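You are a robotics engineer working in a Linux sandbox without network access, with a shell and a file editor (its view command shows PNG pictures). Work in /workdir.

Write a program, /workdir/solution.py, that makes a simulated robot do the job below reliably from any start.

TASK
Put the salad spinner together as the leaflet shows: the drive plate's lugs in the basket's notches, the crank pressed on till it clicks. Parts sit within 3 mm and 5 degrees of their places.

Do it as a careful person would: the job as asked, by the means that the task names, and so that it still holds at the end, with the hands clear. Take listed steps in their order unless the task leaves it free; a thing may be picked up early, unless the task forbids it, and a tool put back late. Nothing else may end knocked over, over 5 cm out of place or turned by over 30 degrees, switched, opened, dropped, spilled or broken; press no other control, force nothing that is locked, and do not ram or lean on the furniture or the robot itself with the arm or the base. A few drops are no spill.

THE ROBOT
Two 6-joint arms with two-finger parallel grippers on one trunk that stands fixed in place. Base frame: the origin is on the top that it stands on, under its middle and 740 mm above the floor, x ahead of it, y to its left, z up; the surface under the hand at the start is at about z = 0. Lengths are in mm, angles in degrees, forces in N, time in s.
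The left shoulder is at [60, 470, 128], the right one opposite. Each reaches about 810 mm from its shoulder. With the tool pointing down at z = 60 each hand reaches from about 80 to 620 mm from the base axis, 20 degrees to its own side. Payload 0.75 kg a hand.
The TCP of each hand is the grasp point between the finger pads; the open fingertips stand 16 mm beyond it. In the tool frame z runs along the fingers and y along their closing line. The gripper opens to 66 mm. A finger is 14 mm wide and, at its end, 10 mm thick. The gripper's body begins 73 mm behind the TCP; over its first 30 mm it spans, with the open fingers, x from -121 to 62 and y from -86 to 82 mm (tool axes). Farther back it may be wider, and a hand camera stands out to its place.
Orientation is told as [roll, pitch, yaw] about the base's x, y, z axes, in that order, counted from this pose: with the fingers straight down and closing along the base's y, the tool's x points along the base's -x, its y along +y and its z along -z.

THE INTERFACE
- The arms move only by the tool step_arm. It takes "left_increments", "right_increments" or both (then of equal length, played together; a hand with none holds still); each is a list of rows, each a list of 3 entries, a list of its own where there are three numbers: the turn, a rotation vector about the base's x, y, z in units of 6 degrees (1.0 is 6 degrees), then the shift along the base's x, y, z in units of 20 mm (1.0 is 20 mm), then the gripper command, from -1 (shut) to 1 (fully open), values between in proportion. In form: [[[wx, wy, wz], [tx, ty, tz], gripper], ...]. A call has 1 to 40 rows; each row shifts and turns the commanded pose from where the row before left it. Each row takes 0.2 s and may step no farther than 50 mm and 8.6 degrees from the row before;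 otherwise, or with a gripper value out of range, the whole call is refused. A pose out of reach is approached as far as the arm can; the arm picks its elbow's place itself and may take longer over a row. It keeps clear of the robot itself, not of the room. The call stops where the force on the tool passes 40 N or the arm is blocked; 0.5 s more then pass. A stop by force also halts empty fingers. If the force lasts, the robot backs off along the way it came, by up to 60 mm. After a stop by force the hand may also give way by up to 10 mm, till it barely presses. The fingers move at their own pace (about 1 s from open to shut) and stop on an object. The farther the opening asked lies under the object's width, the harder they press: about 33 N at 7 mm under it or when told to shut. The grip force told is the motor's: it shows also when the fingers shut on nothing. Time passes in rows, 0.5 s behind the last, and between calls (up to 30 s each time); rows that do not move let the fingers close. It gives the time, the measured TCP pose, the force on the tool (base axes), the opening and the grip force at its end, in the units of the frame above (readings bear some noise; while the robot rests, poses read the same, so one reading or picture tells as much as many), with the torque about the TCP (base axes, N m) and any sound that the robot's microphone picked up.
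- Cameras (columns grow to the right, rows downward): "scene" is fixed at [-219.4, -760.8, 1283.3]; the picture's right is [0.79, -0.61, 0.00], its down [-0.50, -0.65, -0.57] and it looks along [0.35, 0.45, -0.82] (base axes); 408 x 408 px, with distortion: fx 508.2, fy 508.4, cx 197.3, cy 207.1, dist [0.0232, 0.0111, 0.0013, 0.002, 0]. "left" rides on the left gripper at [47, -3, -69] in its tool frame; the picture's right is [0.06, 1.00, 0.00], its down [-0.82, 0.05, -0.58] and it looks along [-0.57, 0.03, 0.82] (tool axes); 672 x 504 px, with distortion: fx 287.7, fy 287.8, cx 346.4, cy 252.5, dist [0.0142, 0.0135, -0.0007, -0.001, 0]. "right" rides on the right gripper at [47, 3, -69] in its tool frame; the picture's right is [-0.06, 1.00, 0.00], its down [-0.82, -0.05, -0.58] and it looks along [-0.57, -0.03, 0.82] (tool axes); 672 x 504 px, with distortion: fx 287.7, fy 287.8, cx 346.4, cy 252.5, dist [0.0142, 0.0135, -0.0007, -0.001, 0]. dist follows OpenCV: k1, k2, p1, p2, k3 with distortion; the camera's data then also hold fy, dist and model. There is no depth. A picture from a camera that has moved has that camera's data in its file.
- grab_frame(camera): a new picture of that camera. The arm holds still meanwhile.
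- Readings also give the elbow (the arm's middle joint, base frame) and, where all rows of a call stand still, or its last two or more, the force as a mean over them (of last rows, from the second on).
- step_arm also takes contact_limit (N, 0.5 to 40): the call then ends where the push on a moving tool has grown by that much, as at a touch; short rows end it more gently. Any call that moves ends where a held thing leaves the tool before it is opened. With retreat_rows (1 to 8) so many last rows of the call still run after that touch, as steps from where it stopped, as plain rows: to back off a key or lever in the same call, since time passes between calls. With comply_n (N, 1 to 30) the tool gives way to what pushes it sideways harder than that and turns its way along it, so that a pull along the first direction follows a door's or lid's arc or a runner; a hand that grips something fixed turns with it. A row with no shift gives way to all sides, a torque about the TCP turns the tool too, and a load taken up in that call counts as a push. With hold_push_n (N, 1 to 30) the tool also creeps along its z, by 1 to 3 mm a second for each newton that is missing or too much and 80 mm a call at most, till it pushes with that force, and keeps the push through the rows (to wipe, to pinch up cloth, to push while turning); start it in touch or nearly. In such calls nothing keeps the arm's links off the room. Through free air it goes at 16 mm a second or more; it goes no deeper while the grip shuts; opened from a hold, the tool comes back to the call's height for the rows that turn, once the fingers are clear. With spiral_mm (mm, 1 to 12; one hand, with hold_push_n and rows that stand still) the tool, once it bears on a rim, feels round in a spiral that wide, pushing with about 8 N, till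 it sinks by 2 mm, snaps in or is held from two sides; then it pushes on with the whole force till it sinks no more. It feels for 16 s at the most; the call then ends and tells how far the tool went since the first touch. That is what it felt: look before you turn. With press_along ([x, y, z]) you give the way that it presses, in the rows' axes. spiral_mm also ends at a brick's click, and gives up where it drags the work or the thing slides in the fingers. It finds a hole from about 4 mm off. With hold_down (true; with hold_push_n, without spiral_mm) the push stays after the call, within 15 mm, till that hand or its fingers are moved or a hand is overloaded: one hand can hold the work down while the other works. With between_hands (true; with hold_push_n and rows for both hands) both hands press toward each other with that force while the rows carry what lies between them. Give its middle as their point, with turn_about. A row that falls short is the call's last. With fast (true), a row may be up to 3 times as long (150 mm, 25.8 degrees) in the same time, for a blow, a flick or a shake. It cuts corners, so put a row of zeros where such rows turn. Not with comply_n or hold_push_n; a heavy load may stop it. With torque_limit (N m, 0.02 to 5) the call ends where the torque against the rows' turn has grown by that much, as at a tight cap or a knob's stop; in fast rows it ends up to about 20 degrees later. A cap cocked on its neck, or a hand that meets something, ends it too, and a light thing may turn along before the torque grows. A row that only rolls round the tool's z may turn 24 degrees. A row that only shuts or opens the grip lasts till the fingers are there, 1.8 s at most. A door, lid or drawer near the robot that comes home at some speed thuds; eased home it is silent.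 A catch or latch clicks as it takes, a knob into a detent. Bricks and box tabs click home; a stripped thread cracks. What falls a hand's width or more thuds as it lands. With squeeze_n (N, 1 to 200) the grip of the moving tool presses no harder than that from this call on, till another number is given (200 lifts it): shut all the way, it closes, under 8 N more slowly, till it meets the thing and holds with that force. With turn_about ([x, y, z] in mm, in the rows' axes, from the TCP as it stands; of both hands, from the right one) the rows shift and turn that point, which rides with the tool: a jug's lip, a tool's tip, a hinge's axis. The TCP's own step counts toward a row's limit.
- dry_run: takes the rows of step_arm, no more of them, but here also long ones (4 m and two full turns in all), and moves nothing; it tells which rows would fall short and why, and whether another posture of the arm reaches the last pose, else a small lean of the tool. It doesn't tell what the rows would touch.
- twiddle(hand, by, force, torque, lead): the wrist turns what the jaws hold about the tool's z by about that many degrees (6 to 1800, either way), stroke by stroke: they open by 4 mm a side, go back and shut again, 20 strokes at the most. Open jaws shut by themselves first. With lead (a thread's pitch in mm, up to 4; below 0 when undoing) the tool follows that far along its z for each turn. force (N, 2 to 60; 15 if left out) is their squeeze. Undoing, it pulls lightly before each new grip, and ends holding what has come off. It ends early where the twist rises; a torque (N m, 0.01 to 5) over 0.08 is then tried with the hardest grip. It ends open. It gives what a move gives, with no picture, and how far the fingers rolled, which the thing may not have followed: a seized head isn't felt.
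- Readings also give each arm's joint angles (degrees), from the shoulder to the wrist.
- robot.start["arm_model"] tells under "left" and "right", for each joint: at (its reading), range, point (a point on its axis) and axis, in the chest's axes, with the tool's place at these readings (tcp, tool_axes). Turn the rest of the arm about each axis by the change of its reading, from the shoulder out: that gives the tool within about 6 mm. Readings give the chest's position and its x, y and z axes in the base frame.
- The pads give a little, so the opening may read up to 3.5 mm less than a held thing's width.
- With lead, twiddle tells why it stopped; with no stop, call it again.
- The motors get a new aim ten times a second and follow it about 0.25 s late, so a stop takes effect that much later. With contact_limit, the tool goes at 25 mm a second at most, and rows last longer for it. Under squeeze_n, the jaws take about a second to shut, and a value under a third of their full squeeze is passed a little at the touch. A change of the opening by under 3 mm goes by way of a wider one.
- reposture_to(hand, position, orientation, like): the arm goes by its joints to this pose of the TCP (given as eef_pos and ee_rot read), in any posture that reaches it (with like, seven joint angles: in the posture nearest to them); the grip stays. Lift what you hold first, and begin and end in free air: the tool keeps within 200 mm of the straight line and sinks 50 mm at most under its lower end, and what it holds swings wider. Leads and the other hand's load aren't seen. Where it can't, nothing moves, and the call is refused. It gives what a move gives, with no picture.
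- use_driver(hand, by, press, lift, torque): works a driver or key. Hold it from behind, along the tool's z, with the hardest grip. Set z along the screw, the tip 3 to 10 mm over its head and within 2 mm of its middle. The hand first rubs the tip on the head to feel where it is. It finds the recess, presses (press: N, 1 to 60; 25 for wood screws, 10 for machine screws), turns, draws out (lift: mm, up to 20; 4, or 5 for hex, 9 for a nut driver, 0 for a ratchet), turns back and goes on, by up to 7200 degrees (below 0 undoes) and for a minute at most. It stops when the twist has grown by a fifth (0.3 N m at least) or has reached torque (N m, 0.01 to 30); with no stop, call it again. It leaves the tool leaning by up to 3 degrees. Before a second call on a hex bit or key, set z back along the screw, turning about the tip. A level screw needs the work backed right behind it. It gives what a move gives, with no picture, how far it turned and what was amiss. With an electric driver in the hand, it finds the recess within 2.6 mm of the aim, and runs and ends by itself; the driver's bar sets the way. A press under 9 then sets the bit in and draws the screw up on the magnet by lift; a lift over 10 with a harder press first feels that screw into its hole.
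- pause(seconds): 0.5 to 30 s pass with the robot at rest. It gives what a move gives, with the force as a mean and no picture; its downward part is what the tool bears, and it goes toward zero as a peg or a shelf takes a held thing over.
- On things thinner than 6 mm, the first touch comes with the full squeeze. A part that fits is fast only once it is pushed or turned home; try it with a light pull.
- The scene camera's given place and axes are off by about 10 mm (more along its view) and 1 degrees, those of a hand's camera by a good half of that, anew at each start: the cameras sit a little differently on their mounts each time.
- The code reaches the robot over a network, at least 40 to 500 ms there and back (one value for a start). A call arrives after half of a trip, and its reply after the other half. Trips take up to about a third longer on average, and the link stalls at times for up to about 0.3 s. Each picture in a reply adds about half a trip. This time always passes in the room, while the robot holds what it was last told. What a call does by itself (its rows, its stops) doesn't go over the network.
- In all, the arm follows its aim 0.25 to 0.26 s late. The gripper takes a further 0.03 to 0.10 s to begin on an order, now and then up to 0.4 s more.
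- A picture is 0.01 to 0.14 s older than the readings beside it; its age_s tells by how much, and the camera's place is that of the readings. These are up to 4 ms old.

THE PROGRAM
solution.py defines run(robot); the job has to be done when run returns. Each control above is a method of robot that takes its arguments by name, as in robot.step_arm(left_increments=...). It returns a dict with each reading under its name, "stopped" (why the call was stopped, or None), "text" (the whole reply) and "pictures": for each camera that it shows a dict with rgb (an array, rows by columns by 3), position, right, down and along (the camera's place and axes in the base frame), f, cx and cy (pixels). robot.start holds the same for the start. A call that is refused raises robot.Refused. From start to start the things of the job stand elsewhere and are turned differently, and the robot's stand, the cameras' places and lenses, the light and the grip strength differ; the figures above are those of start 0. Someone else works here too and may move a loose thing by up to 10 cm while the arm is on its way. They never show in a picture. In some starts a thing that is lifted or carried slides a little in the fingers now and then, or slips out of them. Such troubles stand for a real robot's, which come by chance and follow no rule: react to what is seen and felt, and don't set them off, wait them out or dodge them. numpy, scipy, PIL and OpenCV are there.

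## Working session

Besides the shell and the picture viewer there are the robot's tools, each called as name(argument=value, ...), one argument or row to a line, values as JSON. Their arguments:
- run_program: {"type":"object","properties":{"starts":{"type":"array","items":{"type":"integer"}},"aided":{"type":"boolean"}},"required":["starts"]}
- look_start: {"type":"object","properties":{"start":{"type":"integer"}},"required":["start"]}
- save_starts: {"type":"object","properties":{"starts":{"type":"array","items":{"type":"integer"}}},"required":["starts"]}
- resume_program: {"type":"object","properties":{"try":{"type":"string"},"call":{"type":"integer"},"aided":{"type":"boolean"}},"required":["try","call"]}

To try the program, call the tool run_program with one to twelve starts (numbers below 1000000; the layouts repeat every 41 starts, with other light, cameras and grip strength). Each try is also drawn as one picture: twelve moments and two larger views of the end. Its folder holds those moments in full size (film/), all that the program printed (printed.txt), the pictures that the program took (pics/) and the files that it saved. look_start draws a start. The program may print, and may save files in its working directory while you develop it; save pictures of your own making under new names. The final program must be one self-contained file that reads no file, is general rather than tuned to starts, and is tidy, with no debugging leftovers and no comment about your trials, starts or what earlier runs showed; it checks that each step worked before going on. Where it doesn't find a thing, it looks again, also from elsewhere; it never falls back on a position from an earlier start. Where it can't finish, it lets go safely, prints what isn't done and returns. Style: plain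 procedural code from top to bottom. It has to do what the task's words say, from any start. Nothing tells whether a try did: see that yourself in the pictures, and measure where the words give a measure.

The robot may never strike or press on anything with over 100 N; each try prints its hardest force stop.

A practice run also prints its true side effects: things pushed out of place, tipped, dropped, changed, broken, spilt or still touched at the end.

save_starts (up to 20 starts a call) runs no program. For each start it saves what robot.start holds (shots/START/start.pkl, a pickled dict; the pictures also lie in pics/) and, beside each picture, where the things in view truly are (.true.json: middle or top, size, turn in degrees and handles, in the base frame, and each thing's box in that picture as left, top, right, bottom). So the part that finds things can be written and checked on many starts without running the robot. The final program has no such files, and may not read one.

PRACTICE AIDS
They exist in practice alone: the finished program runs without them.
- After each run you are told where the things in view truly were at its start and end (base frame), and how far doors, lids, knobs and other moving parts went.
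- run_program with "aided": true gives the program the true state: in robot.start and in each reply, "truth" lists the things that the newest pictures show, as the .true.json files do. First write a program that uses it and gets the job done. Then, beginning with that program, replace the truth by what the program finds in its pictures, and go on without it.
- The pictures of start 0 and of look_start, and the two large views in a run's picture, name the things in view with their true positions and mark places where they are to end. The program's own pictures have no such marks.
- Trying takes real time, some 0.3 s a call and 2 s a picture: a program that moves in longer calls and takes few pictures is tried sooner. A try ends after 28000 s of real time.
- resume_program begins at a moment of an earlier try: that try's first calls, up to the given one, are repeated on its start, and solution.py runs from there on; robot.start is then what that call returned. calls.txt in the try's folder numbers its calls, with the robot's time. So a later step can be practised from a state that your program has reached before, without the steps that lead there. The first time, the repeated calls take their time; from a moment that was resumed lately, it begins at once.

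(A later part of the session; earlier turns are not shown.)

View /workdir/runs/016_start2/film.png

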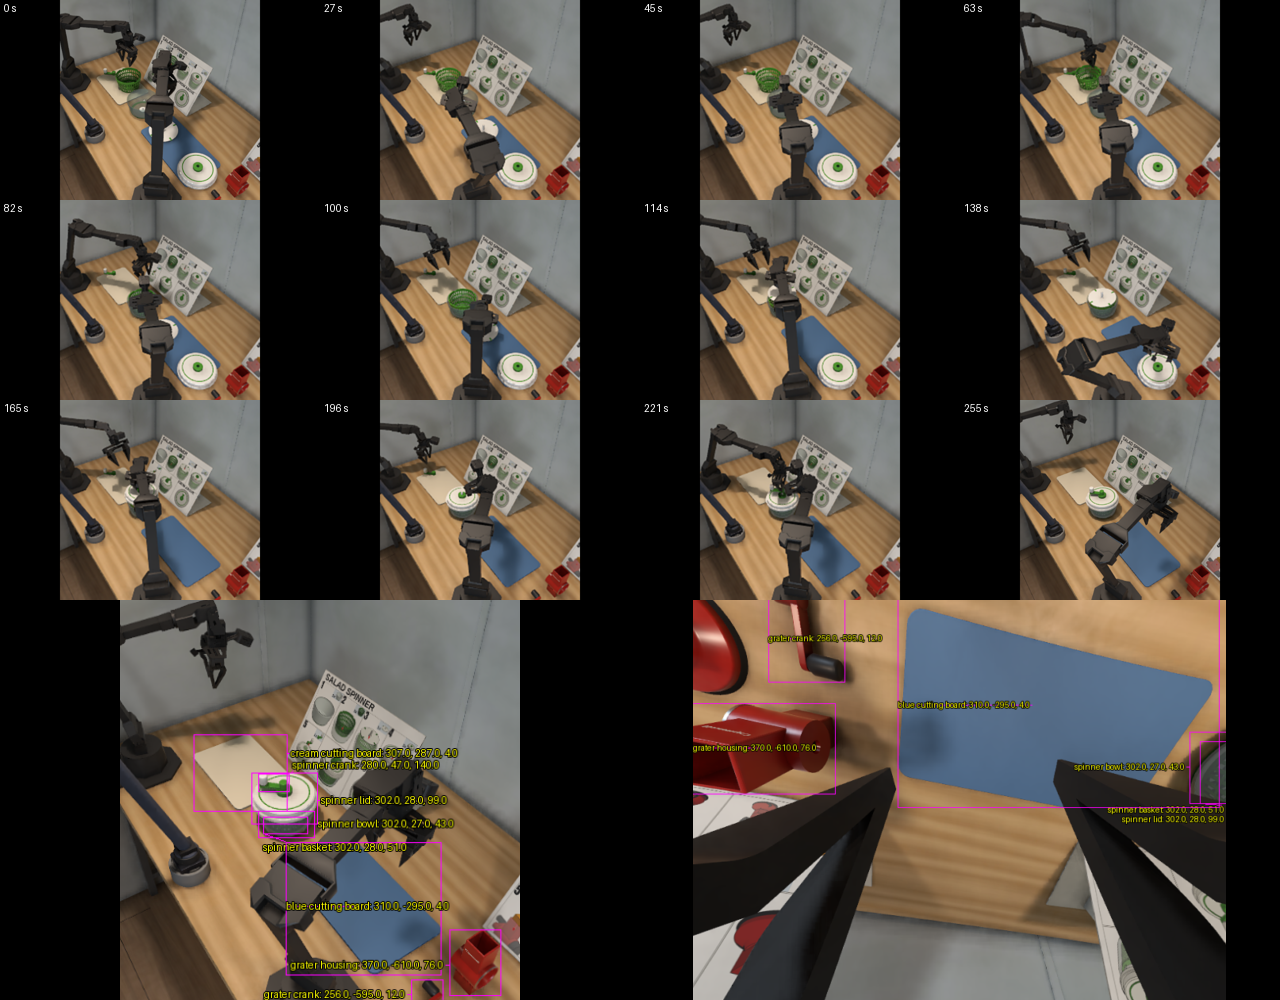

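```bash
cd /workdir && cut -c1-210 runs/016_start2/log.txt | head -150
```

```text
  0    0.0 SEE left bowl  detect 0.88/158 (279.0 23.9 -0.0 y0.0 t0.0) TRUE(302 27 0 y-86 t0) 0.4s
  0    0.0 SEE left basket  detect 0.88/341 (332.8 234.9 7.6 y-1.2 t0.3) TRUE(335 242 8 y4 t0) 0.5s
  0    0.0 not left plate  detect 0.27/95  TRUE(306 -170 8 y-94 t0) 1.8s
  0    0.0 not left lid  detect 0.50/201  TRUE(296 -452 8 y-175 t0) 1.5s
  0    0.0 SEE left crank  detect 0.82/85 (327.6 399.6 7.2 y131.7 t1.2) TRUE(314 405 8 y48 t0) 0.4s
  0    0.0 SEE right bowl track 0.87/133 miss [15.3  3.8 -1.5  0.3 -0.3  0.4] chi 0 (284.9 26.3 -0.0 y0.0 t0.0) TRUE(302 27 0 y-86 t0) 0.1s
  0    0.0 not right basket track 0.00/0  TRUE(335 242 8 y4 t0) 0.0s
  0    0.0 SEE right plate  detect 0.90/106 (302.2 -169.4 8.5 y-0.0 t0.1) TRUE(306 -170 8 y-94 t0) 0.2s
  0    0.0 SEE right lid  detect 0.81/85 (314.0 -459.0 -0.2 y-0.7 t1.2) TRUE(296 -452 8 y-175 t0) 0.3s
  0    0.0 not right crank track 0.00/0  TRUE(314 405 8 y48 t0) 0.0s
  0    0.0 survey 
  1   11.5   . left 26 [262.5 227.1 204.1] F [ 8.1 -7.7  5.3] gap 65.9   
  2   11.5   SEE left bowl track 0.76/151 miss [ 3.1 -2.5  0.9 -0.1 -1.4 -0.8] chi 3 (288.7 25.0 -0.0 y-0.0 t0.0) TRUE(302 27 0 y-86 t0) 0.1s
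  2   11.5   SEE left basket track 0.89/285 miss [-0.3 -0.7  0.2  0.2 -0.5  0.1] chi 1 (329.7 238.1 8.1 y2.9 t0.1) TRUE(335 242 8 y4 t0) 0.1s
  2   11.5   SEE left plate track 0.84/106 miss [-15.3  -0.7  -0.   -0.1  -0.1  -4.5] chi 3 (304.3 -170.8 8.6 y-3.9 t0.3) TRUE(306 -170 8 y-94 t0) 0.1s
  2   11.5   not left lid track 0.45/266  TRUE(296 -452 8 y-175 t0) 0.5s
  2   11.5   not left crank track 0.00/0  TRUE(314 405 8 y48 t0) 0.0s
  3   15.7   . left 11 [285.7 238.6 253.8] F [-7.   9.5 -8. ] gap 65.9   
  4   15.7   SEE left bowl track 0.71/173 miss [-2.   1.4  0.7 -0.4  0.3  1.3] chi 2 (299.8 25.7 -0.0 y0.0 t0.0) TRUE(302 27 0 y-86 t0) 0.3s
  4   15.7   SEE left basket track 0.88/447 miss [-0.   0.1 -0.1  0.   0.  -0. ] chi 0 (332.0 241.6 8.3 y4.6 t0.1) TRUE(335 242 8 y4 t0) 0.1s
  4   15.7   SEE left plate track 0.90/107 miss [-0.3  1.5  1.3 -0.1  0.  -0.1] chi 1 (304.6 -171.3 8.5 y-3.7 t0.3) TRUE(306 -170 8 y-94 t0) 0.0s
  4   15.7   SEE left lid track 0.71/275 miss [-2.2 -1.4  5.4 -1.4  1.1 18.8] chi 5 (292.9 -460.4 5.4 y-1.8 t0.8) TRUE(296 -452 8 y-175 t0) 0.4s
  4   15.7   not left crank track 0.00/0  TRUE(314 405 8 y48 t0) 0.0s
  5   21.0   . left 16 [246.2 477.7 243. ] F [10.2 -1.4  5.5] gap 65.9   
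  6   21.0   SEE left bowl track 0.71/57 miss [ 1.6 -2.3  3.1 -0.6 -0.2  9.2] chi 3 (299.3 25.2 -0.0 y0.0 t0.1) TRUE(302 27 0 y-86 t0) 0.3s
  6   21.0   SEE left basket track 0.83/265 miss [-0.8  0.8  0.3 -0.5 -0.3  0.2] chi 3 (331.3 241.0 8.6 y4.4 t0.2) TRUE(335 242 8 y4 t0) 0.1s
  6   21.0   SEE left plate track 0.73/32 miss [-1.7  5.3  1.8 -0.5 -0.6 -0.3] chi 0 (302.6 -171.5 8.3 y-3.9 t0.3) TRUE(306 -170 8 y-94 t0) 0.1s
  6   21.0   not left lid track 0.00/0  TRUE(296 -452 8 y-175 t0) 0.0s
  6   21.0   SEE left crank track 0.71/83 miss [ 0.7 -1.7 -0.8 -0.7 -0.2  0.2] chi 0 (309.8 404.7 9.9 y137.3 t1.3) TRUE(314 405 8 y48 t0) 0.3s
  7   26.6   . right 17 [ 177.4 -174.2  229.5] F [2.6 9.4 3.7] gap 66.1   
  8   26.6   SEE right bowl track 0.74/122 miss [ 0.2 -1.8 -1.2 -0.7  0.  -0. ] chi 2 (298.8 25.7 -0.0 y0.0 t0.1) TRUE(302 27 0 y-86 t0) 0.0s
  8   26.6   SEE right basket track 0.73/65 miss [ 0.9  0.3 -3.5  0.9 -1.3 -1.5] chi 8 (331.4 241.0 7.9 y4.3 t0.2) TRUE(335 242 8 y4 t0) 0.0s
  8   26.6   SEE right plate track 0.91/117 miss [ 0.1  0.8 -0.   0.3  0.   0. ] chi 2 (302.0 -170.6 8.2 y-4.0 t0.3) TRUE(306 -170 8 y-94 t0) 0.0s
  8   26.6   not right lid track 0.00/0  TRUE(296 -452 8 y-175 t0) 0.0s
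  8   26.6   not right crank track 0.00/0  TRUE(314 405 8 y48 t0) 0.0s
  9   30.6   . right 13 [ 275.2 -229.2  266.1] F [-6.1 -4.7 -6. ] gap 66.1   
 10   30.6   SEE right bowl track 0.90/112 miss [ 0.7 -0.5  0.6 -0.2 -0.3  0.1] chi 0 (298.2 25.9 -0.0 y0.0 t0.1) TRUE(302 27 0 y-86 t0) 0.1s
 10   30.6   not right basket track 0.00/0  TRUE(335 242 8 y4 t0) 0.0s
 10   30.6   SEE right plate track 0.92/140 miss [ 0.   0.2  0.4 -0.   0.1  0. ] chi 0 (302.2 -170.6 8.4 y-4.0 t0.3) TRUE(306 -170 8 y-94 t0) 0.1s
 10   30.6   SEE right lid track 0.94/265 miss [  0.2   5.2   1.1   0.4  -0.1 -23.9] chi 15 (294.0 -454.1 6.2 y-0.3 t0.5) TRUE(296 -452 8 y-175 t0) 0.0s
 10   30.6   not right crank track 0.00/0  TRUE(314 405 8 y48 t0) 0.0s
 11   37.5   . right 27 [ 242.9 -474.2  255.4] F [6.6 1.6 2.4] gap 66.1   
 12   37.5   SEE right bowl track 0.84/64 miss [ 1.   1.8  1.7  0.6 -0.5  0.2] chi 1 (299.2 26.7 -0.0 y0.0 t0.1) TRUE(302 27 0 y-86 t0) 0.0s
 12   37.5   SEE right basket track 0.57/64 miss [ 0.6  2.2  0.1 -0.1 -0.1 -0.6] chi 1 (331.8 242.1 8.0 y4.4 t0.2) TRUE(335 242 8 y4 t0) 0.2s
 12   37.5   SEE right plate track 0.87/85 miss [-0.  -0.7  0.6  0.  -0.1  0. ] chi 0 (303.2 -170.0 8.3 y-3.9 t0.3) TRUE(306 -170 8 y-94 t0) 0.0s
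 12   37.5   SEE right lid track 0.95/234 miss [ 0.3  3.1 -0.2  0.5 -0.1 -0.5] chi 8 (294.9 -452.1 7.3 y-0.3 t0.4) TRUE(296 -452 8 y-175 t0) 0.0s
 12   37.5   not right crank track 0.00/0  TRUE(314 405 8 y48 t0) 0.0s
 12   37.5 < survey None cpu 4.5
 12   37.5 install basket
 12   37.5   plan_carry basket True
 12   37.5   < plan_carry {'cost': 0.0, 'hand': 'left', 'tilt': 14.0, 'side': 1.0, 'heading': 304.5, 'last_heading': 300.0} cpu 0.8
 12   37.5   watch right basket
 13   44.4     . right 23 [243.6 -92.9 181.2] F [-0.2 -1.9  5.3] gap 66.1   
 14   44.4     SEE right bowl track 0.74/148 miss [ 0.5 -1.1  0.1 -0.2 -0.2 -0. ] chi 1 (299.6 27.3 -0.0 y0.0 t0.1) TRUE(302 27 0 y-86 t0) 0.0s
 14   44.4   < watch True cpu 0.3
 14   44.4   pick basket
 15   45.8     . left 1 [243.5 479.4 242.2] F [ 4.4 -0.8  0.9] gap 65.9   
 16   48.8     . left 11 [383.9 303.7 189.7] F [-10.2   5.6  -3.5] gap 65.9   
 17   48.8     SEE left basket track 0.89/281 miss [ 0.4 -0.2  0.2  0.  -0.2  0.1] chi 0 (332.1 242.7 7.9 y4.5 t0.2) TRUE(335 242 8 y4 t0) 0.1s
 18   51.2     . left 6 [391.4 288.5 129.9] F [2.  0.9 6. ] gap 65.9   
 19   52.5     . left 3 [390.5 288.9 128.7] F [ 0.9 -1.3  3.6] gap 65.9   
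 20   53.8     . left 3 [390.7 291.4 128.3] F [-10.8   4.2  -2.6] gap 65.9   
 21   55.2     . left 3 [391.1 289.8 129.2] F [-0.2  1.7 -3.2] gap 65.9   
 22   55.2     SEE left basket track 0.85/210 miss [ 0.3 -0.1  0.2 -0.  -0.1  0.1] chi 0 (332.1 242.7 7.9 y4.5 t0.2) TRUE(335 242 8 y4 t0) 0.1s
 23   57.0     . left 1 [391.4 288.9 130.2] F [ 2.1  0.  -2.2] gap 30.1   
 24   59.0     . left 6 [395.9 283.6 100.9] F [ 2.2 -0.3  5.5] gap 30.1   
 25   59.0     SEE left basket track 0.80/123 miss [ 0.5  0.   0.1 -0.1 -0.1  0.1] chi 1 (332.2 242.7 7.9 y4.5 t0.3) TRUE(335 242 8 y4 t0) 0.0s
 26   60.7     . left 1 [395.4 283.4  99.2] F [2.4 0.5 7.5] gap 3.7   
 27   62.4     . left 5 [394.4 282.9 121. ] F [ 0.7  0.2 -8.8] gap 3.5   
 28   62.4     SEE left basket track 0.74/82 miss [ 1.2 -2.2 -0.1  0.4  0.2  1.1] chi 1 (330.9 240.5 30.8 y5.7 t0.8) TRUE(335 240 30 y6 t1) 0.1s
 28   62.4   < pick True cpu 0.6
 28   62.4   place basket
 28   62.4     carry basket 300.0002267714176 101.9895111279058
 29   65.0       . left 7 [396.6 282.8 193.1] F [ 1.  -1.2 -7.6] gap 3.5   
 29   65.0     < carry True cpu 0.0
 30   65.0     SEE left basket track 0.80/86 miss [ 0.1 -0.  -0.4 -0.3  0.   0.1] chi 0 (333.8 240.3 101.5 y5.7 t0.2) TRUE(337 240 101 y6 t0) 0.1s
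 31   65.0     SEE right bowl track 0.67/147 miss [ 0.   0.1  0.2 -0.1 -0.2 -3.6] chi 0 (299.6 27.3 -0.0 y0.0 t0.1) TRUE(302 27 0 y-86 t0) 0.3s
 31   65.0     align basket 300.0002267714176 95.0 3
 32   69.1       . left 11 [362.9  62.9 191.7] F [-10.3  14.2  -7.9] gap 3.5   
 33   69.1       SEE left basket track 0.84/86 miss [ 0.   0.1 -0.2 -0.2 -0.2  0.1] chi 0 (300.3 27.5 99.4 y1.9 t0.9) TRUE(302 27 100 y2 t1) 0.1s
 34   69.1       SEE right basket track 0.84/79 miss [-0.2  0.3  1.1  0.  -0.1 -0. ] chi 1 (300.0 27.9 100.4 y1.9 t1.0) TRUE(302 27 100 y2 t1) 0.1s
 34   69.1       SEE right bowl track 0.53/99 miss [ 0.4  0.9 -0.4  0.4 -0.3  4.7] chi 2 (299.4 27.4 -0.0 y0.0 t0.1) TRUE(302 27 0 y-86 t0) 0.2s
 34   69.1     < align True cpu 0.5
 34   69.1     align basket 300.0002267714176 20.0 1
 35   72.3       . left 7 [362.8  63.4 118.2] F [ 0.5 -3.4  5. ] gap 3.5   
 36   72.3       SEE left basket track 0.78/85 miss [ 0.1 -0.1 -0.1  0.   0.1  0.1] chi 0 (298.8 27.4 28.1 y2.1 t0.4) TRUE(301 26 28 y2 t1) 0.1s
 37   72.3       SEE right basket track 0.83/210 miss [-0.3 -0.5  0.4 -0.  -0.3 -0.2] chi 1 (298.6 27.0 28.3 y1.9 t0.4) TRUE(301 27 28 y2 t1) 0.1s
 37   72.3     < align True cpu 0.3
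 38   75.3     . left 7 [363.4  63.7 101.3] F [ 1.6 -1.1  4.7] gap 3.5   
 38   75.3     release basket
 39   76.7       . left 3 [363.2  63.8 100.9] F [-1.2  2.4  1.2] gap 3.5   
 39   76.7       withdraw left 16
 40   77.8         . left 1 [362.8  63.4 100.7] F [-3.5  6.   1. ] gap 15.3   
 41   80.3         . left 9 [358.2  75.2 182.9] F [-0.2  1.  -7.2] gap 15.3   
 42   81.9         . left 1 [358.   75.  184.2] F [ 0.2 -1.5 -6.2] gap 66.1   
 42   81.9       < withdraw None cpu 0.0
 42   81.9     < release None cpu 0.0
 42   81.9   < place None cpu 1.3
 43   81.9   SEE right basket track 0.79/234 miss [-0.6  0.3 -4.3 -0.6 -0.2 -0.2] chi 1 (299.0 27.4 7.3 y1.6 t0.5) TRUE(302 27 7 y2 t0) 0.1s
 44   81.9   SEE left basket track 0.85/275 miss [ 0.3  1.2 -0.8  0.8 -0.2  0.1] chi 3 (299.2 27.6 7.0 y1.7 t0.3) TRUE(302 27 7 y2 t0) 0.1s
 44   81.9   is_seated basket (299.2 27.6 7.0 y1.7 t0.3) seat (299.5 27.2 7.0 y0.0 t0.0) TRUE(302 27 7 y2 t0) below TRUE(302 27 0 y-86 t0)
 44   81.9   < is_seated True cpu 0.0
 44   81.9 < install True cpu 3.1
 44   81.9 install plate
 44   81.9   plan_carry plate False
 44   81.9   < plan_carry {'cost': 0.0, 'hand': 'right', 'tilt': 14.0, 'side': 0.0, 'heading': 41.2, 'last_heading': 46.7} cpu 0.4
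 44   81.9   watch left plate
 45   87.1     . left 15 [281.4 186.7 219.4] F [ 8.2 -9.6  3.7] gap 66.1   
 46   87.1     SEE left basket track 0.75/257 miss [-0.2  0.3 -1.2  0.2  0.2  0.1] chi 1 (299.3 27.6 6.9 y1.7 t0.3) TRUE(302 27 7 y2 t0) 0.1s
 46   87.1   < watch True cpu 0.3
 46   87.1   pick plate
 47   88.5     . right 1 [242.7 -92.9 176.9] F [ 0.6 -0.9  0.6] gap 66.1   
 48   91.8     . right 12 [ 287.3 -184.6  145.9] F [-6.1 -7.8 -3.5] gap 66.1   
 49   91.8     SEE right plate track 0.91/119 miss [-0.   0.3 -0.1  0.   0.1 -0. ] chi 0 (304.1 -169.4 8.2 y-3.9 t0.3) TRUE(306 -170 8 y-94 t0) 0.0s
 50   94.2     . right 6 [ 297.8 -175.3   76.8] F [-1.7 -1.7  3. ] gap 66.1   
 51   95.5     . right 3 [ 299.6 -173.7   77.1] F [-6.4 -7.9 -1.2] gap 66.1   
 52   96.8     . right 3 [ 298.1 -173.3   76.3] F [ 5.7  8.5 -2. ] gap 66.1   
 53   96.8     SEE right plate track 0.90/107 miss [ 0.1 -0.1  0.   0.   0.1 -0. ] chi 0 (304.1 -169.4 8.3 y-3.9 t0.3) TRUE(306 -170 8 y-94 t0) 0.1s
 54   98.6     . right 1 [ 298.6 -174.5   75.7] F [ 7.5  8.8 -1.5] gap 40.2   
 55  100.3     . right 5 [ 303.6 -170.3   50.2] F [0.7 0.5 5.4] gap 40.2   
 56  100.3     SEE right plate track 0.85/67 miss [ 0.3  0.  -0.1 -0.1  0.1 -0. ] chi 0 (304.2 -169.4 8.2 y-3.9 t0.3) TRUE(306 -170 8 y-94 t0) 0.0s
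 57  102.0     . right 3 [ 305.4 -170.2   48.4] F [-6.2 -7.4  1.2] gap 40.2   
 58  103.4     . right 3 [ 303.5 -168.9   48.4] F [-2.5 -4.   1. ] gap 40.2   
 59  104.7     . right 1 [ 303.2 -168.9   48.3] F [-3.6 -5.9 -0.1] gap 10.6   
 60  106.5     . right 5 [ 302.6 -168.8   69.4] F [ 0.9  0.  -8.4] gap 10.6   
 61  106.5     SEE right plate track 0.84/62 miss [-1.   0.8 -0.1 -0.1 -0.  -0.1] chi 0 (301.8 -168.2 29.5 y-4.1 t0.7) TRUE(304 -169 28 y-94 t1) 0.1s
 61  106.5   < pick True cpu 0.6
 61  106.5   place plate
 61  106.5     carry plate 46.681922923541734 127.93494079966166
 62  109.2       . right 8 [ 305.1 -167.7  168.7] F [ 0.3  1.7 -7.8] gap 10.6   
 62  109.2     < carry True cpu 0.0
 63  109.2     SEE right plate track 0.84/62 miss [ 0.  0. -0.  0. -0.  0.] chi 0 (304.2 -167.2 128.8 y-4.0 t0.1) TRUE(307 -168 128 y-94 t0) 0.1s
 64  109.2     SEE left basket track 0.68/256 miss [ 0.6 -0.2  0.1  0.  -0.2 -0.1] chi 2 (299.4 27.5 6.9 y1.7 t0.3) TRUE(302 27 7 y2 t0) 0.6s
 64  109.2     align plate 46.681922923541734 38.0 3
 65  113.4       . right 10 [299.6  28.2 164.6] F [ -7.7 -16.2  -5.9] gap 10.6   
 66  113.4       SEE right plate track 0.72/62 miss [-0.   0.  -0.  -0.1 -0.  -0. ] chi 0 (298.4 28.3 125.4 y1.8 t0.1) TRUE(301 27 125 y-88 t0) 0.3s
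 67  113.4       SEE left plate track 0.86/88 miss [-0.1 -1.5  0.4  0.2 -0.1 -0.1] chi 2 (298.3 27.8 126.0 y1.8 t0.2) TRUE(301 27 125 y-88 t0) 0.1s
 67  113.4       SEE left basket track 0.58/101 miss [ 0.4 -1.  -0.7 -0.5 -0.2 -0.2] chi 2 (299.4 27.6 6.8 y1.7 t0.3) TRUE(302 27 7 y2 t0) 0.3s
 67  113.4     < align True cpu 0.8
 67  113.4     align plate 46.681922923541734 10.0 1
 68  116.4       . right 4 [301.   27.  136.7] F [0.6 3.3 4.9] gap 10.6   
 69  117.8       . right 3 [299.8  28.9 140. ] F [ -6.3 -16.3  -5. ] gap 10.6   
 70  117.8       SEE right plate track 0.72/62 miss [ 0.   0.1 -0.1 -0.2  0.   0. ] chi 0 (298.6 28.4 101.2 y1.8 t0.4) TRUE(301 28 101 y-88 t0) 0.2s
 71  117.8       SEE left plate track 0.88/89 miss [ 0.1 -0.1  0.3  0.4 -0.1  0. ] chi 1 (298.6 28.4 101.5 y1.9 t0.3) TRUE(301 28 101 y-88 t0) 0.1s
 71  117.8     < align True cpu 0.5
 72  120.8     . right 6 [299.9  28.5 129.1] F [ 3.6  9.9 14.4] gap 10.6   
 72  120.8     release plate
 73  122.1       . right 3 [300.   28.5 129.2] F [3.9 9.3 9.6] gap 10.6   
 73  122.1       withdraw right 40.0
 74  123.4         . right 1 [300.   27.2 127.4] F [-2.8 -4.6  1.3] gap 39.5   
```

```bash
cd /workdir && cut -c1-200 runs/016_start2/log.txt | tail -n +151
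```

```text
 75  125.8         . right 8 [290.8  18.5 209.9] F [ 1.2  0.2 -6.5] gap 39.5   
 76  127.1         . right 1 [289.8  18.7 211.7] F [ 0.5 -0.9 -5.7] gap 65.9   
 76  127.1       < withdraw None cpu 0.0
 76  127.1     < release None cpu 0.0
 76  127.1   < place None cpu 2.1
 77  127.1   SEE left plate track 0.82/111 miss [-0.6  0.   0.2 -0.3 -0.3  0. ] chi 0 (298.6 28.2 90.5 y1.8 t0.4) TRUE(301 28 90 y-88 t0) 0.1s
 78  127.1   SEE right plate track 0.90/114 miss [-0.1  0.5 -0.4 -0.3  0.1 -0.1] chi 1 (298.5 28.4 90.6 y1.8 t0.3) TRUE(301 28 90 y-88 t0) 0.1s
 78  127.1   is_seated plate (298.5 28.4 90.6 y1.8 t0.3) seat (299.0 27.8 89.8 y1.8 t0.0) TRUE(301 28 90 y-88 t0) below TRUE(302 28 7 y2 t0)
 78  127.1   < is_seated True cpu 0.0
 78  127.1 < install True cpu 3.6
 78  127.1 install lid
 78  127.1   plan_carry lid True
 78  127.1   < plan_carry {'cost': 0.3, 'hand': 'right', 'tilt': 14.0, 'side': 0.0, 'heading': 30.0, 'last_heading': 46.8} cpu 0.5
 78  127.1   watch left lid
 79  130.8     . left 7 [282.9 180.9 244.3] F [ 8.2 -6.7  2.6] gap 66.1   
 80  130.8     SEE left plate track 0.85/111 miss [ 0.1 -0.9 -0.6  0.2 -0.   0. ] chi 1 (298.6 28.2 90.5 y1.8 t0.3) TRUE(301 28 90 y-88 t0) 0.0s
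 80  130.8   < watch True cpu 0.3
 80  130.8   pick lid
 81  132.1     . right 1 [289.6  19.  214. ] F [ 1.6  2.7 -3.1] gap 65.9   
 82  138.1     . right 26 [ 274.3 -466.4  159.9] F [8.9 0.7 3.2] gap 65.9   
 83  138.1     SEE right lid track 0.95/220 miss [  0.5   1.5  -0.8   0.4  -0.1 -11.1] chi 2 (295.3 -452.1 7.4 y-0.3 t0.4) TRUE(296 -452 8 y-175 t0) 0.1s
 84  140.6     . right 6 [ 287.  -456.1   83.6] F [-0.2 -1.9  6.9] gap 65.9   
 85  142.0     . right 3 [ 289.6 -455.9   84.6] F [-6.9 -1.4 -1.5] gap 65.9   
 86  142.0     SEE right lid track 0.91/190 miss [ -0.2   0.4   0.1   0.3  -0.1 -11. ] chi 1 (295.3 -452.0 7.4 y-0.5 t0.4) TRUE(296 -452 8 y-175 t0) 0.0s
 87  143.3     . right 1 [ 290.  -455.9   84.9] F [-6.4 -1.4 -0.8] gap 65.9   
 88  145.3     . right 6 [ 293.6 -452.    53.7] F [ 0.2 -0.9  7.2] gap 65.9   
 89  146.6     . right 3 [ 294.9 -452.4   55.4] F [-8.  1. -2.] gap 65.9   
 90  146.6     SEE right lid track 0.85/178 miss [ 0.1  0.4  0.4  0.1 -0.   0.7] chi 1 (295.3 -451.9 7.5 y-0.5 t0.4) TRUE(296 -452 8 y-175 t0) 0.0s
 91  148.9     . right 1 [ 295.4 -452.6   55.8] F [-3.3  1.   0.1] gap 43.1   
 92  150.6     . right 5 [ 295.  -453.6   80.5] F [ 1.9 -1.2 -9.7] gap 43.1   
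 93  150.6     SEE right lid track 0.86/149 miss [ 0.5 -0.5 -0.1  0.  -0.1  2.2] chi 0 (294.9 -453.0 32.3 y-1.0 t0.6) TRUE(296 -453 32 y-176 t0) 0.1s
 93  150.6   < pick True cpu 0.6
 93  150.6   place lid
 93  150.6     carry lid 46.80909682769607 147.88679615033496
 94  155.6       . right 19 [ 299.6 -190.2  188.5] F [ 1.6  0.9 -8. ] gap 42.7   
 94  155.6     < carry True cpu 0.0
 95  155.6     SEE right lid track 0.82/152 miss [ 0.2  0.3 -0.4  0.2  0.2  0.9] chi 0 (298.9 -190.6 141.1 y8.9 t1.0) TRUE(301 -191 139 y-162 t1) 0.1s
 96  155.6     SEE left plate track 0.86/111 miss [ 0.  -0.5 -0.4 -0.1 -0.   0. ] chi 0 (299.0 28.4 90.3 y1.9 t0.3) TRUE(301 28 90 y-88 t0) 0.1s
 96  155.6     align lid 46.80909682769607 70.0 3
 97  159.4       . right 11 [300.3  28.1 191. ] F [ -8.  -18.4  -7.9] gap 42.7   
 98  159.4       SEE right lid track 0.81/150 miss [-0.   0.  -0.  -0.1 -0.1  2. ] chi 0 (299.8 28.3 143.8 y16.3 t0.3) TRUE(302 27 144 y-155 t0) 0.1s
 99  159.4       SEE left lid track 0.85/214 miss [ 0.1 -3.  -0.4 -0.1 -0.  -0.2] chi 7 (299.8 27.1 144.0 y16.3 t0.4) TRUE(302 27 144 y-155 t0) 0.1s
 99  159.4       SEE left plate track 0.66/23 miss [ 0.3 -0.4  0.8 -0.8 -0.8  0.1] chi 0 (299.1 28.6 90.2 y1.9 t0.3) TRUE(301 28 90 y-88 t0) 0.2s
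 99  159.4     < align True cpu 0.5
 99  159.4     align lid 46.80909682769607 42.0 1
100  162.0       . right 4 [298.6  30.2 166.7] F [ 6.6 13.3  4.2] gap 42.7   
101  163.3       . right 3 [299.9  29.8 165.2] F [ 7.3 14.   2.7] gap 42.7   
102  164.7       . right 3 [298.4  30.5 161.9] F [ 8.  17.6  3.6] gap 42.7   
103  166.0       . right 3 [300.8  31.1 168.5] F [ 4.2  7.5 -1.4] gap 42.7   
104  166.0       SEE right lid track 0.78/152 miss [ 0.1  0.1 -0.1 -0.1 -0.   0.7] chi 0 (300.1 30.7 121.9 y16.0 t0.4) TRUE(302 30 122 y-155 t0) 0.1s
105  166.0       SEE left lid track 0.93/216 miss [ 0.4 -1.1 -0.6  0.2  0.1 -0.9] chi 1 (300.3 30.5 121.8 y15.9 t0.4) TRUE(302 30 122 y-155 t0) 0.1s
106  168.2       . right 3 [299.4  29.9 163.2] F [ 8.3 18.8  2.8] gap 42.7   
107  169.5       . right 3 [297.5  30.4 169.7] F [-1.2 -3.1 -7.8] gap 42.7   
108  170.9       . right 3 [298.8  30.1 166.5] F [ 7.7 16.5  3.5] gap 42.7   
109  170.9       SEE right lid track 0.80/152 miss [-0.   0.  -0.  -0.1 -0.   1. ] chi 0 (298.6 29.6 119.4 y16.4 t0.1) TRUE(300 29 119 y-154 t0) 0.1s
110  170.9       SEE left lid track 0.92/216 miss [ 0.  -1.2 -0.4  0.1  0.  -0.7] chi 2 (298.6 29.2 119.4 y16.4 t0.1) TRUE(300 29 119 y-154 t0) 0.1s
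110  170.9     < align True cpu 0.5
111  173.8     . right 7 [299.8  26.3 131.6] F [ 4.2 10.5  1.9] gap 42.7   
112  175.4     . right 4 [298.5  30.8 145.9] F [ -4.6 -11.5  -5.9] gap 42.7   
113  176.9     . right 4 [298.9  30.1 141.8] F [1.5 4.9 3.9] gap 42.7   
114  179.0     . right 7 [300.6  28.2 125.3] F [2.3 5.1 6.3] gap 42.7   
114  179.0     release lid
115  180.5       . right 3 [300.7  28.4 124. ] F [ 5.4 11.2  7.6] gap 42.7   
115  180.5       withdraw right 66.0
116  181.8         . right 1 [300.1  27.7 123.9] F [1.6 0.1 0.5] gap 65.6   
117  184.4         . right 9 [291.3  18.8 210.3] F [ 0.1 -0.6 -6.6] gap 65.6   
118  185.3         . right 1 [291.1  18.9 210.9] F [ 1.   1.  -6.4] gap 65.6   
118  185.3       < withdraw None cpu 0.0
118  185.3     < release None cpu 0.0
118  185.3   < place None cpu 1.3
119  185.3   SEE left lid track 0.93/270 miss [-0.2 -0.2 -1.5 -0.4 -0.2 -0.8] chi 0 (300.6 27.6 76.8 y16.0 t0.4) TRUE(302 28 78 y-155 t0) 0.0s
120  185.3   SEE right lid track 0.92/212 miss [-0.1  1.3 -0.1 -0.1 -0.  -4.7] chi 2 (300.5 28.1 77.1 y16.0 t0.4) TRUE(302 28 78 y-155 t0) 0.1s
120  185.3   is_seated lid (300.5 28.1 77.1 y16.0 t0.4) seat (299.0 28.6 77.8 y1.9 t0.0) TRUE(302 28 78 y-155 t0) below TRUE(301 28 90 y-88 t0)
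120  185.3   < is_seated True cpu 0.0
120  185.3 < install True cpu 2.8
120  185.3 install crank
120  185.3   plan_carry crank True
120  185.3   < plan_carry {'cost': 0.0, 'hand': 'left', 'tilt': 14.0, 'side': 0.0, 'heading': 317.5, 'last_heading': 316.0} cpu 0.3
120  185.3   watch right crank
121  191.8     . right 22 [ 291.5 -104.4  254. ] F [5.4 6.9 0.1] gap 65.6   
122  191.8     SEE right lid track 0.94/255 miss [-0.3  1.2 -0.7 -0.1  0.  -0.1] chi 2 (300.5 28.4 77.1 y16.0 t0.4) TRUE(302 28 78 y-155 t0) 0.0s
122  191.8   < watch True cpu 0.3
122  191.8   pick crank
123  193.1     . left 1 [281.7 182.2 248. ] F [ 0.9 -1.5  0.2] gap 66.1   
124  196.3     . left 12 [293.3 419.6 128.4] F [11.2 -1.6  0.8] gap 66.1   
125  196.3     SEE left crank track 0.76/85 miss [ 0.  -0.9 -1.4 -0.6  0.4  0.3] chi 1 (310.5 406.1 9.9 y137.6 t1.1) TRUE(314 405 8 y48 t0) 0.0s
126  198.7     . left 6 [306.9 411.3  64.8] F [1.  0.  6.3] gap 66.1   
127  198.7     SEE left crank track 0.83/74 miss [ 0.3 -0.7 -1.4 -0.9 -0.1  0.1] chi 1 (310.7 406.0 9.7 y137.6 t0.9) TRUE(314 405 8 y48 t0) 0.0s
128  200.3     . left 1 [306.4 411.2  64.4] F [1.5 0.2 6.2] gap 44.2   
129  202.2     . left 6 [312.8 406.1  34.9] F [1.7 1.6 7.3] gap 44.2   
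130  202.2     SEE left crank track 0.75/69 miss [ 0.4 -0.2 -1.  -1.   0.1  0.2] chi 1 (310.8 406.0 9.5 y137.6 t0.8) TRUE(314 405 8 y48 t0) 0.0s
131  204.0     . left 1 [312.3 405.7  34. ] F [1.6 2.1 4.7] gap 22.9   
132  205.7     . left 5 [311.5 405.6  58.7] F [ 0.6 -1.  -9.4] gap 22.9   
133  205.7     SEE left crank track 0.78/52 miss [ 0.7 -1.  -0.4 -0.3 -0.2  0.3] chi 0 (309.7 405.0 33.9 y137.5 t0.6) TRUE(313 404 33 y47 t0) 0.1s
133  205.7   < pick True cpu 0.4
133  205.7   place crank
133  205.7     carry crank 315.95016458294515 155.6361180524575
134  209.9       . left 15 [311.5 246.9 177.5] F [ 0.9 -1.5 -7.6] gap 22.9   
134  209.9     < carry True cpu 0.0
135  209.9     SEE left crank track 0.78/52 miss [ 0.1 -0.1 -0.3 -0.2  0.1  0. ] chi 0 (308.6 249.8 152.5 y137.3 t0.8) TRUE(312 249 152 y47 t1) 0.1s
136  209.9     SEE right lid track 0.93/255 miss [ 0.4  1.  -0.4 -0.1  0.1 -0.5] chi 3 (300.8 28.4 77.1 y16.0 t0.4) TRUE(302 28 78 y-155 t0) 0.1s
136  209.9     align crank 315.95016458294515 35.0 3
137  213.7       . left 11 [301.6  24.2 176. ] F [-5.9 15.9 -5.9] gap 22.9   
138  213.7       SEE left crank track 0.67/54 miss [ 1.  -1.1 -0.3 -3.9 -3.   1.7] chi 8 (302.4 27.9 152.4 y137.2 t3.5) TRUE(303 29 148 y48 t4) 0.2s
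139  213.7       SEE right crank track 0.66/46 miss [ 0.8  6.1 -2.9  0.6  1.2  3.3] chi 3 (302.6 28.1 152.7 y137.6 t3.7) TRUE(303 29 148 y48 t4) 0.2s
139  213.7       SEE right lid track 0.89/247 miss [ 0.1  0.6 -0.4 -0.2 -0.  -0.4] chi 1 (300.7 28.5 77.1 y16.0 t0.4) TRUE(302 28 78 y-155 t0) 0.0s
140  216.3       . left 3 [301.3  23.3 179.1] F [-8.1 16.5 -6.6] gap 22.9   
141  216.3       SEE left crank track 0.60/60 miss [ 2.5 -1.7 -2.7 -1.6 -3.7  0.2] chi 9 (301.7 27.5 155.8 y138.0 t2.5) TRUE(302 28 156 y48 t0) 0.2s
142  216.3       SEE right crank track 0.73/50 miss [-0.4  2.3 -0.6  2.2  1.7  0.7] chi 3 (301.2 27.8 156.2 y137.9 t1.7) TRUE(302 28 156 y48 t0) 0.1s
142  216.3       SEE right lid track 0.91/251 miss [ 0.2  0.7 -0.2 -0.   0.  -0.5] chi 2 (300.8 28.4 76.9 y16.0 t0.4) TRUE(302 28 78 y-155 t0) 0.0s
143  218.7       . left 3 [301.1  23.8 177.8] F [-8.4 15.9 -5.8] gap 22.9   
144  218.7       SEE left crank track 0.52/54 miss [-0.6  0.1 -0.5 -0.5  0.9  0.5] chi 2 (299.7 28.7 154.6 y137.6 t0.6) TRUE(302 28 154 y47 t2) 0.2s
145  218.7       SEE right crank track 0.74/50 miss [ 0.2  1.6 -0.7  1.4  0.5  0.5] chi 1 (299.7 28.8 154.7 y137.6 t0.8) TRUE(302 27 154 y47 t2) 0.1s
145  218.7       SEE right lid track 0.89/251 miss [-0.1  0.4 -0.4 -0.1 -0.  -0.3] chi 1 (300.7 28.5 76.9 y16.0 t0.4) TRUE(302 28 78 y-155 t0) 0.0s
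145  218.7     < align True cpu 1.4
145  218.7     align crank 315.95016458294515 19.0 1
146  221.3       . left 4 [302.   23.5 161. ] F [  7.8 -14.6   3.6] gap 22.9   
147  222.6       . left 3 [300.8  23.4 160.7] F [  7.6 -14.5   2.5] gap 22.9   
148  223.9       . left 3 [300.2  24.9 158.8] F [  8.4 -18.6   3.7] gap 22.9   
149  225.2       . left 3 [302.2  25.  165.6] F [-0.9  2.4 -7.9] gap 22.9   
150  225.2       SEE left crank track 0.59/54 miss [ 0.4 -0.5 -0.6 -1.  -0.2  0.1] chi 1 (301.3 30.1 142.4 y137.8 t0.6) TRUE(303 30 142 y48 t1) 0.2s
151  225.2       SEE right crank track 0.70/48 miss [ 0.8  4.7 -2.9  3.7  1.1  1.7] chi 3 (301.4 30.2 142.1 y137.8 t0.2) TRUE(303 30 143 y48 t1) 0.3s
151  225.2       SEE right lid track 0.91/232 miss [ 0.   0.2 -0.6 -0.1  0.  -0.5] chi 1 (300.7 28.5 76.8 y16.0 t0.4) TRUE(302 28 78 y-155 t0) 0.0s
152  227.9       . left 3 [300.2  22.5 162.9] F [ 4.  -6.7  5.5] gap 22.9   
153  229.2       . left 3 [301.4  25.4 161.3] F [  6.  -13.    0.8] gap 22.9   
154  230.5       . left 3 [300.7  23.3 162. ] F [ 1.1 -2.4 -5.2] gap 22.9   
155  231.8       . left 3 [301.2  24.5 163.5] F [ 1.6 -2.5 -5.3] gap 22.9   
156  231.8       SEE left crank track 0.60/55 miss [ 0.7 -0.8 -0.9 -2.  -0.6  0.1] chi 2 (301.1 29.0 139.8 y137.9 t1.4) TRUE(302 29 140 y48 t1) 0.2s
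157  231.8       SEE right crank track 0.73/48 miss [ 0.5  8.4 -4.6  6.6  0.9  3.1] chi 9 (300.8 29.3 139.9 y138.0 t0.4) TRUE(302 29 141 y48 t1) 0.2s
157  231.8       SEE right lid track 0.90/228 miss [-0.1  0.  -0.6 -0.1 -0.   0.1] chi 2 (300.7 28.4 76.7 y16.0 t0.4) TRUE(302 28 78 y-155 t0) 0.0s
157  231.8     < align True cpu 1.2
158  234.8     . left 5 [299.7  24.5 157.1] F [ 2.5 -4.6  5.2] gap 22.9   
159  236.9     . left 7 [299.9  24.1 147.3] F [ 0.9 -2.4  5.2] gap 22.9   
160  238.9     . left 6 [300.2  23.6 143.8] F [  4.9 -11.2  16.8] gap 22.9 HEARD snap  
160  238.9     release crank
161  240.2       . left 3 [299.4  24.8 143.9] F [-4.8  8.9 -4.7] gap 22.9   
161  240.2       withdraw left 44.0
162  241.3         . left 1 [299.3  25.1 144. ] F [-3.7  6.8 -2.9] gap 44.1   
163  243.6         . left 8 [292.1  28.3 234.2] F [-5.4 13.1 -8.9] gap 44.1   
164  244.8         . left 1 [291.6  28.  234.5] F [ 0.   0.9 -0.3] gap 66.1   
164  244.8       < withdraw None cpu 0.0
164  244.8     < release None cpu 0.0
164  244.8   < place None cpu 2.9
165  244.8   SEE right crank track 0.62/88 miss [-1.3  2.3 -0.4  2.8 -1.   0.1] chi 1 (298.9 28.2 120.6 y137.8 t1.7) TRUE(300 29 121 y48 t0) 0.2s
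166  244.8   SEE left crank track 0.58/77 miss [-0.9  1.5  2.3 -0.5 -0.5 -1.1] chi 2 (299.0 28.8 120.2 y137.1 t1.9) TRUE(300 29 121 y48 t0) 0.3s
166  244.8   is_seated crank (299.0 28.8 120.2 y137.1 t1.9) seat (300.5 28.6 120.2 y16.0 t0.0) TRUE(300 29 121 y48 t0) below TRUE(302 28 78 y-155 t0)
166  244.8   < is_seated True cpu 0.0
166  244.8 < install True cpu 4.6
166  244.8 park left
167  250.1   . left 16 [296.7 399.4 275.3] F [11.1 -5.   4.7] gap 66.1   
167  250.1 < park None cpu 0.1
167  250.1 park right
168  254.5   . right 18 [ 292.4 -397.7  269.2] F [ 1.5  0.4 -6. ] gap 65.6   
168  254.5 < park None cpu 0.1
168  254.5 left errors [ 0.8 -0.6  0.2 -1.6  0.9 -5.2  0.   0.  -0.   0.  -0.  -0.   0.1  0.2 -0.7  0.1  0.  -0.1]
168  254.5 right errors [ 0.1 -0.2 -0.3 -0.4  0.7  2.7 -0.  -0.   0.  -0.   0.  -0.   0.5 -0.2 -0.  -0.2  0.1  0.1]
168  254.5 END bowl (300.3 27.3 0.1 y0.0 t0.2) TRUE(302 27 0 y-86 t0)
168  254.5 END basket (300.2 28.3 6.6 y1.8 t0.4) TRUE(302 28 7 y2 t0)
168  254.5 END crank (299.0 28.8 120.2 y137.1 t1.9) TRUE(300 29 121 y48 t0)
168  254.5 END plate (299.5 28.8 90.1 y1.9 t0.3) TRUE(301 29 90 y-88 t0)
168  254.5 END lid (300.9 28.4 76.7 y16.0 t0.4) TRUE(302 28 78 y-155 t0)
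168  254.5 cpu 24.888132059
```

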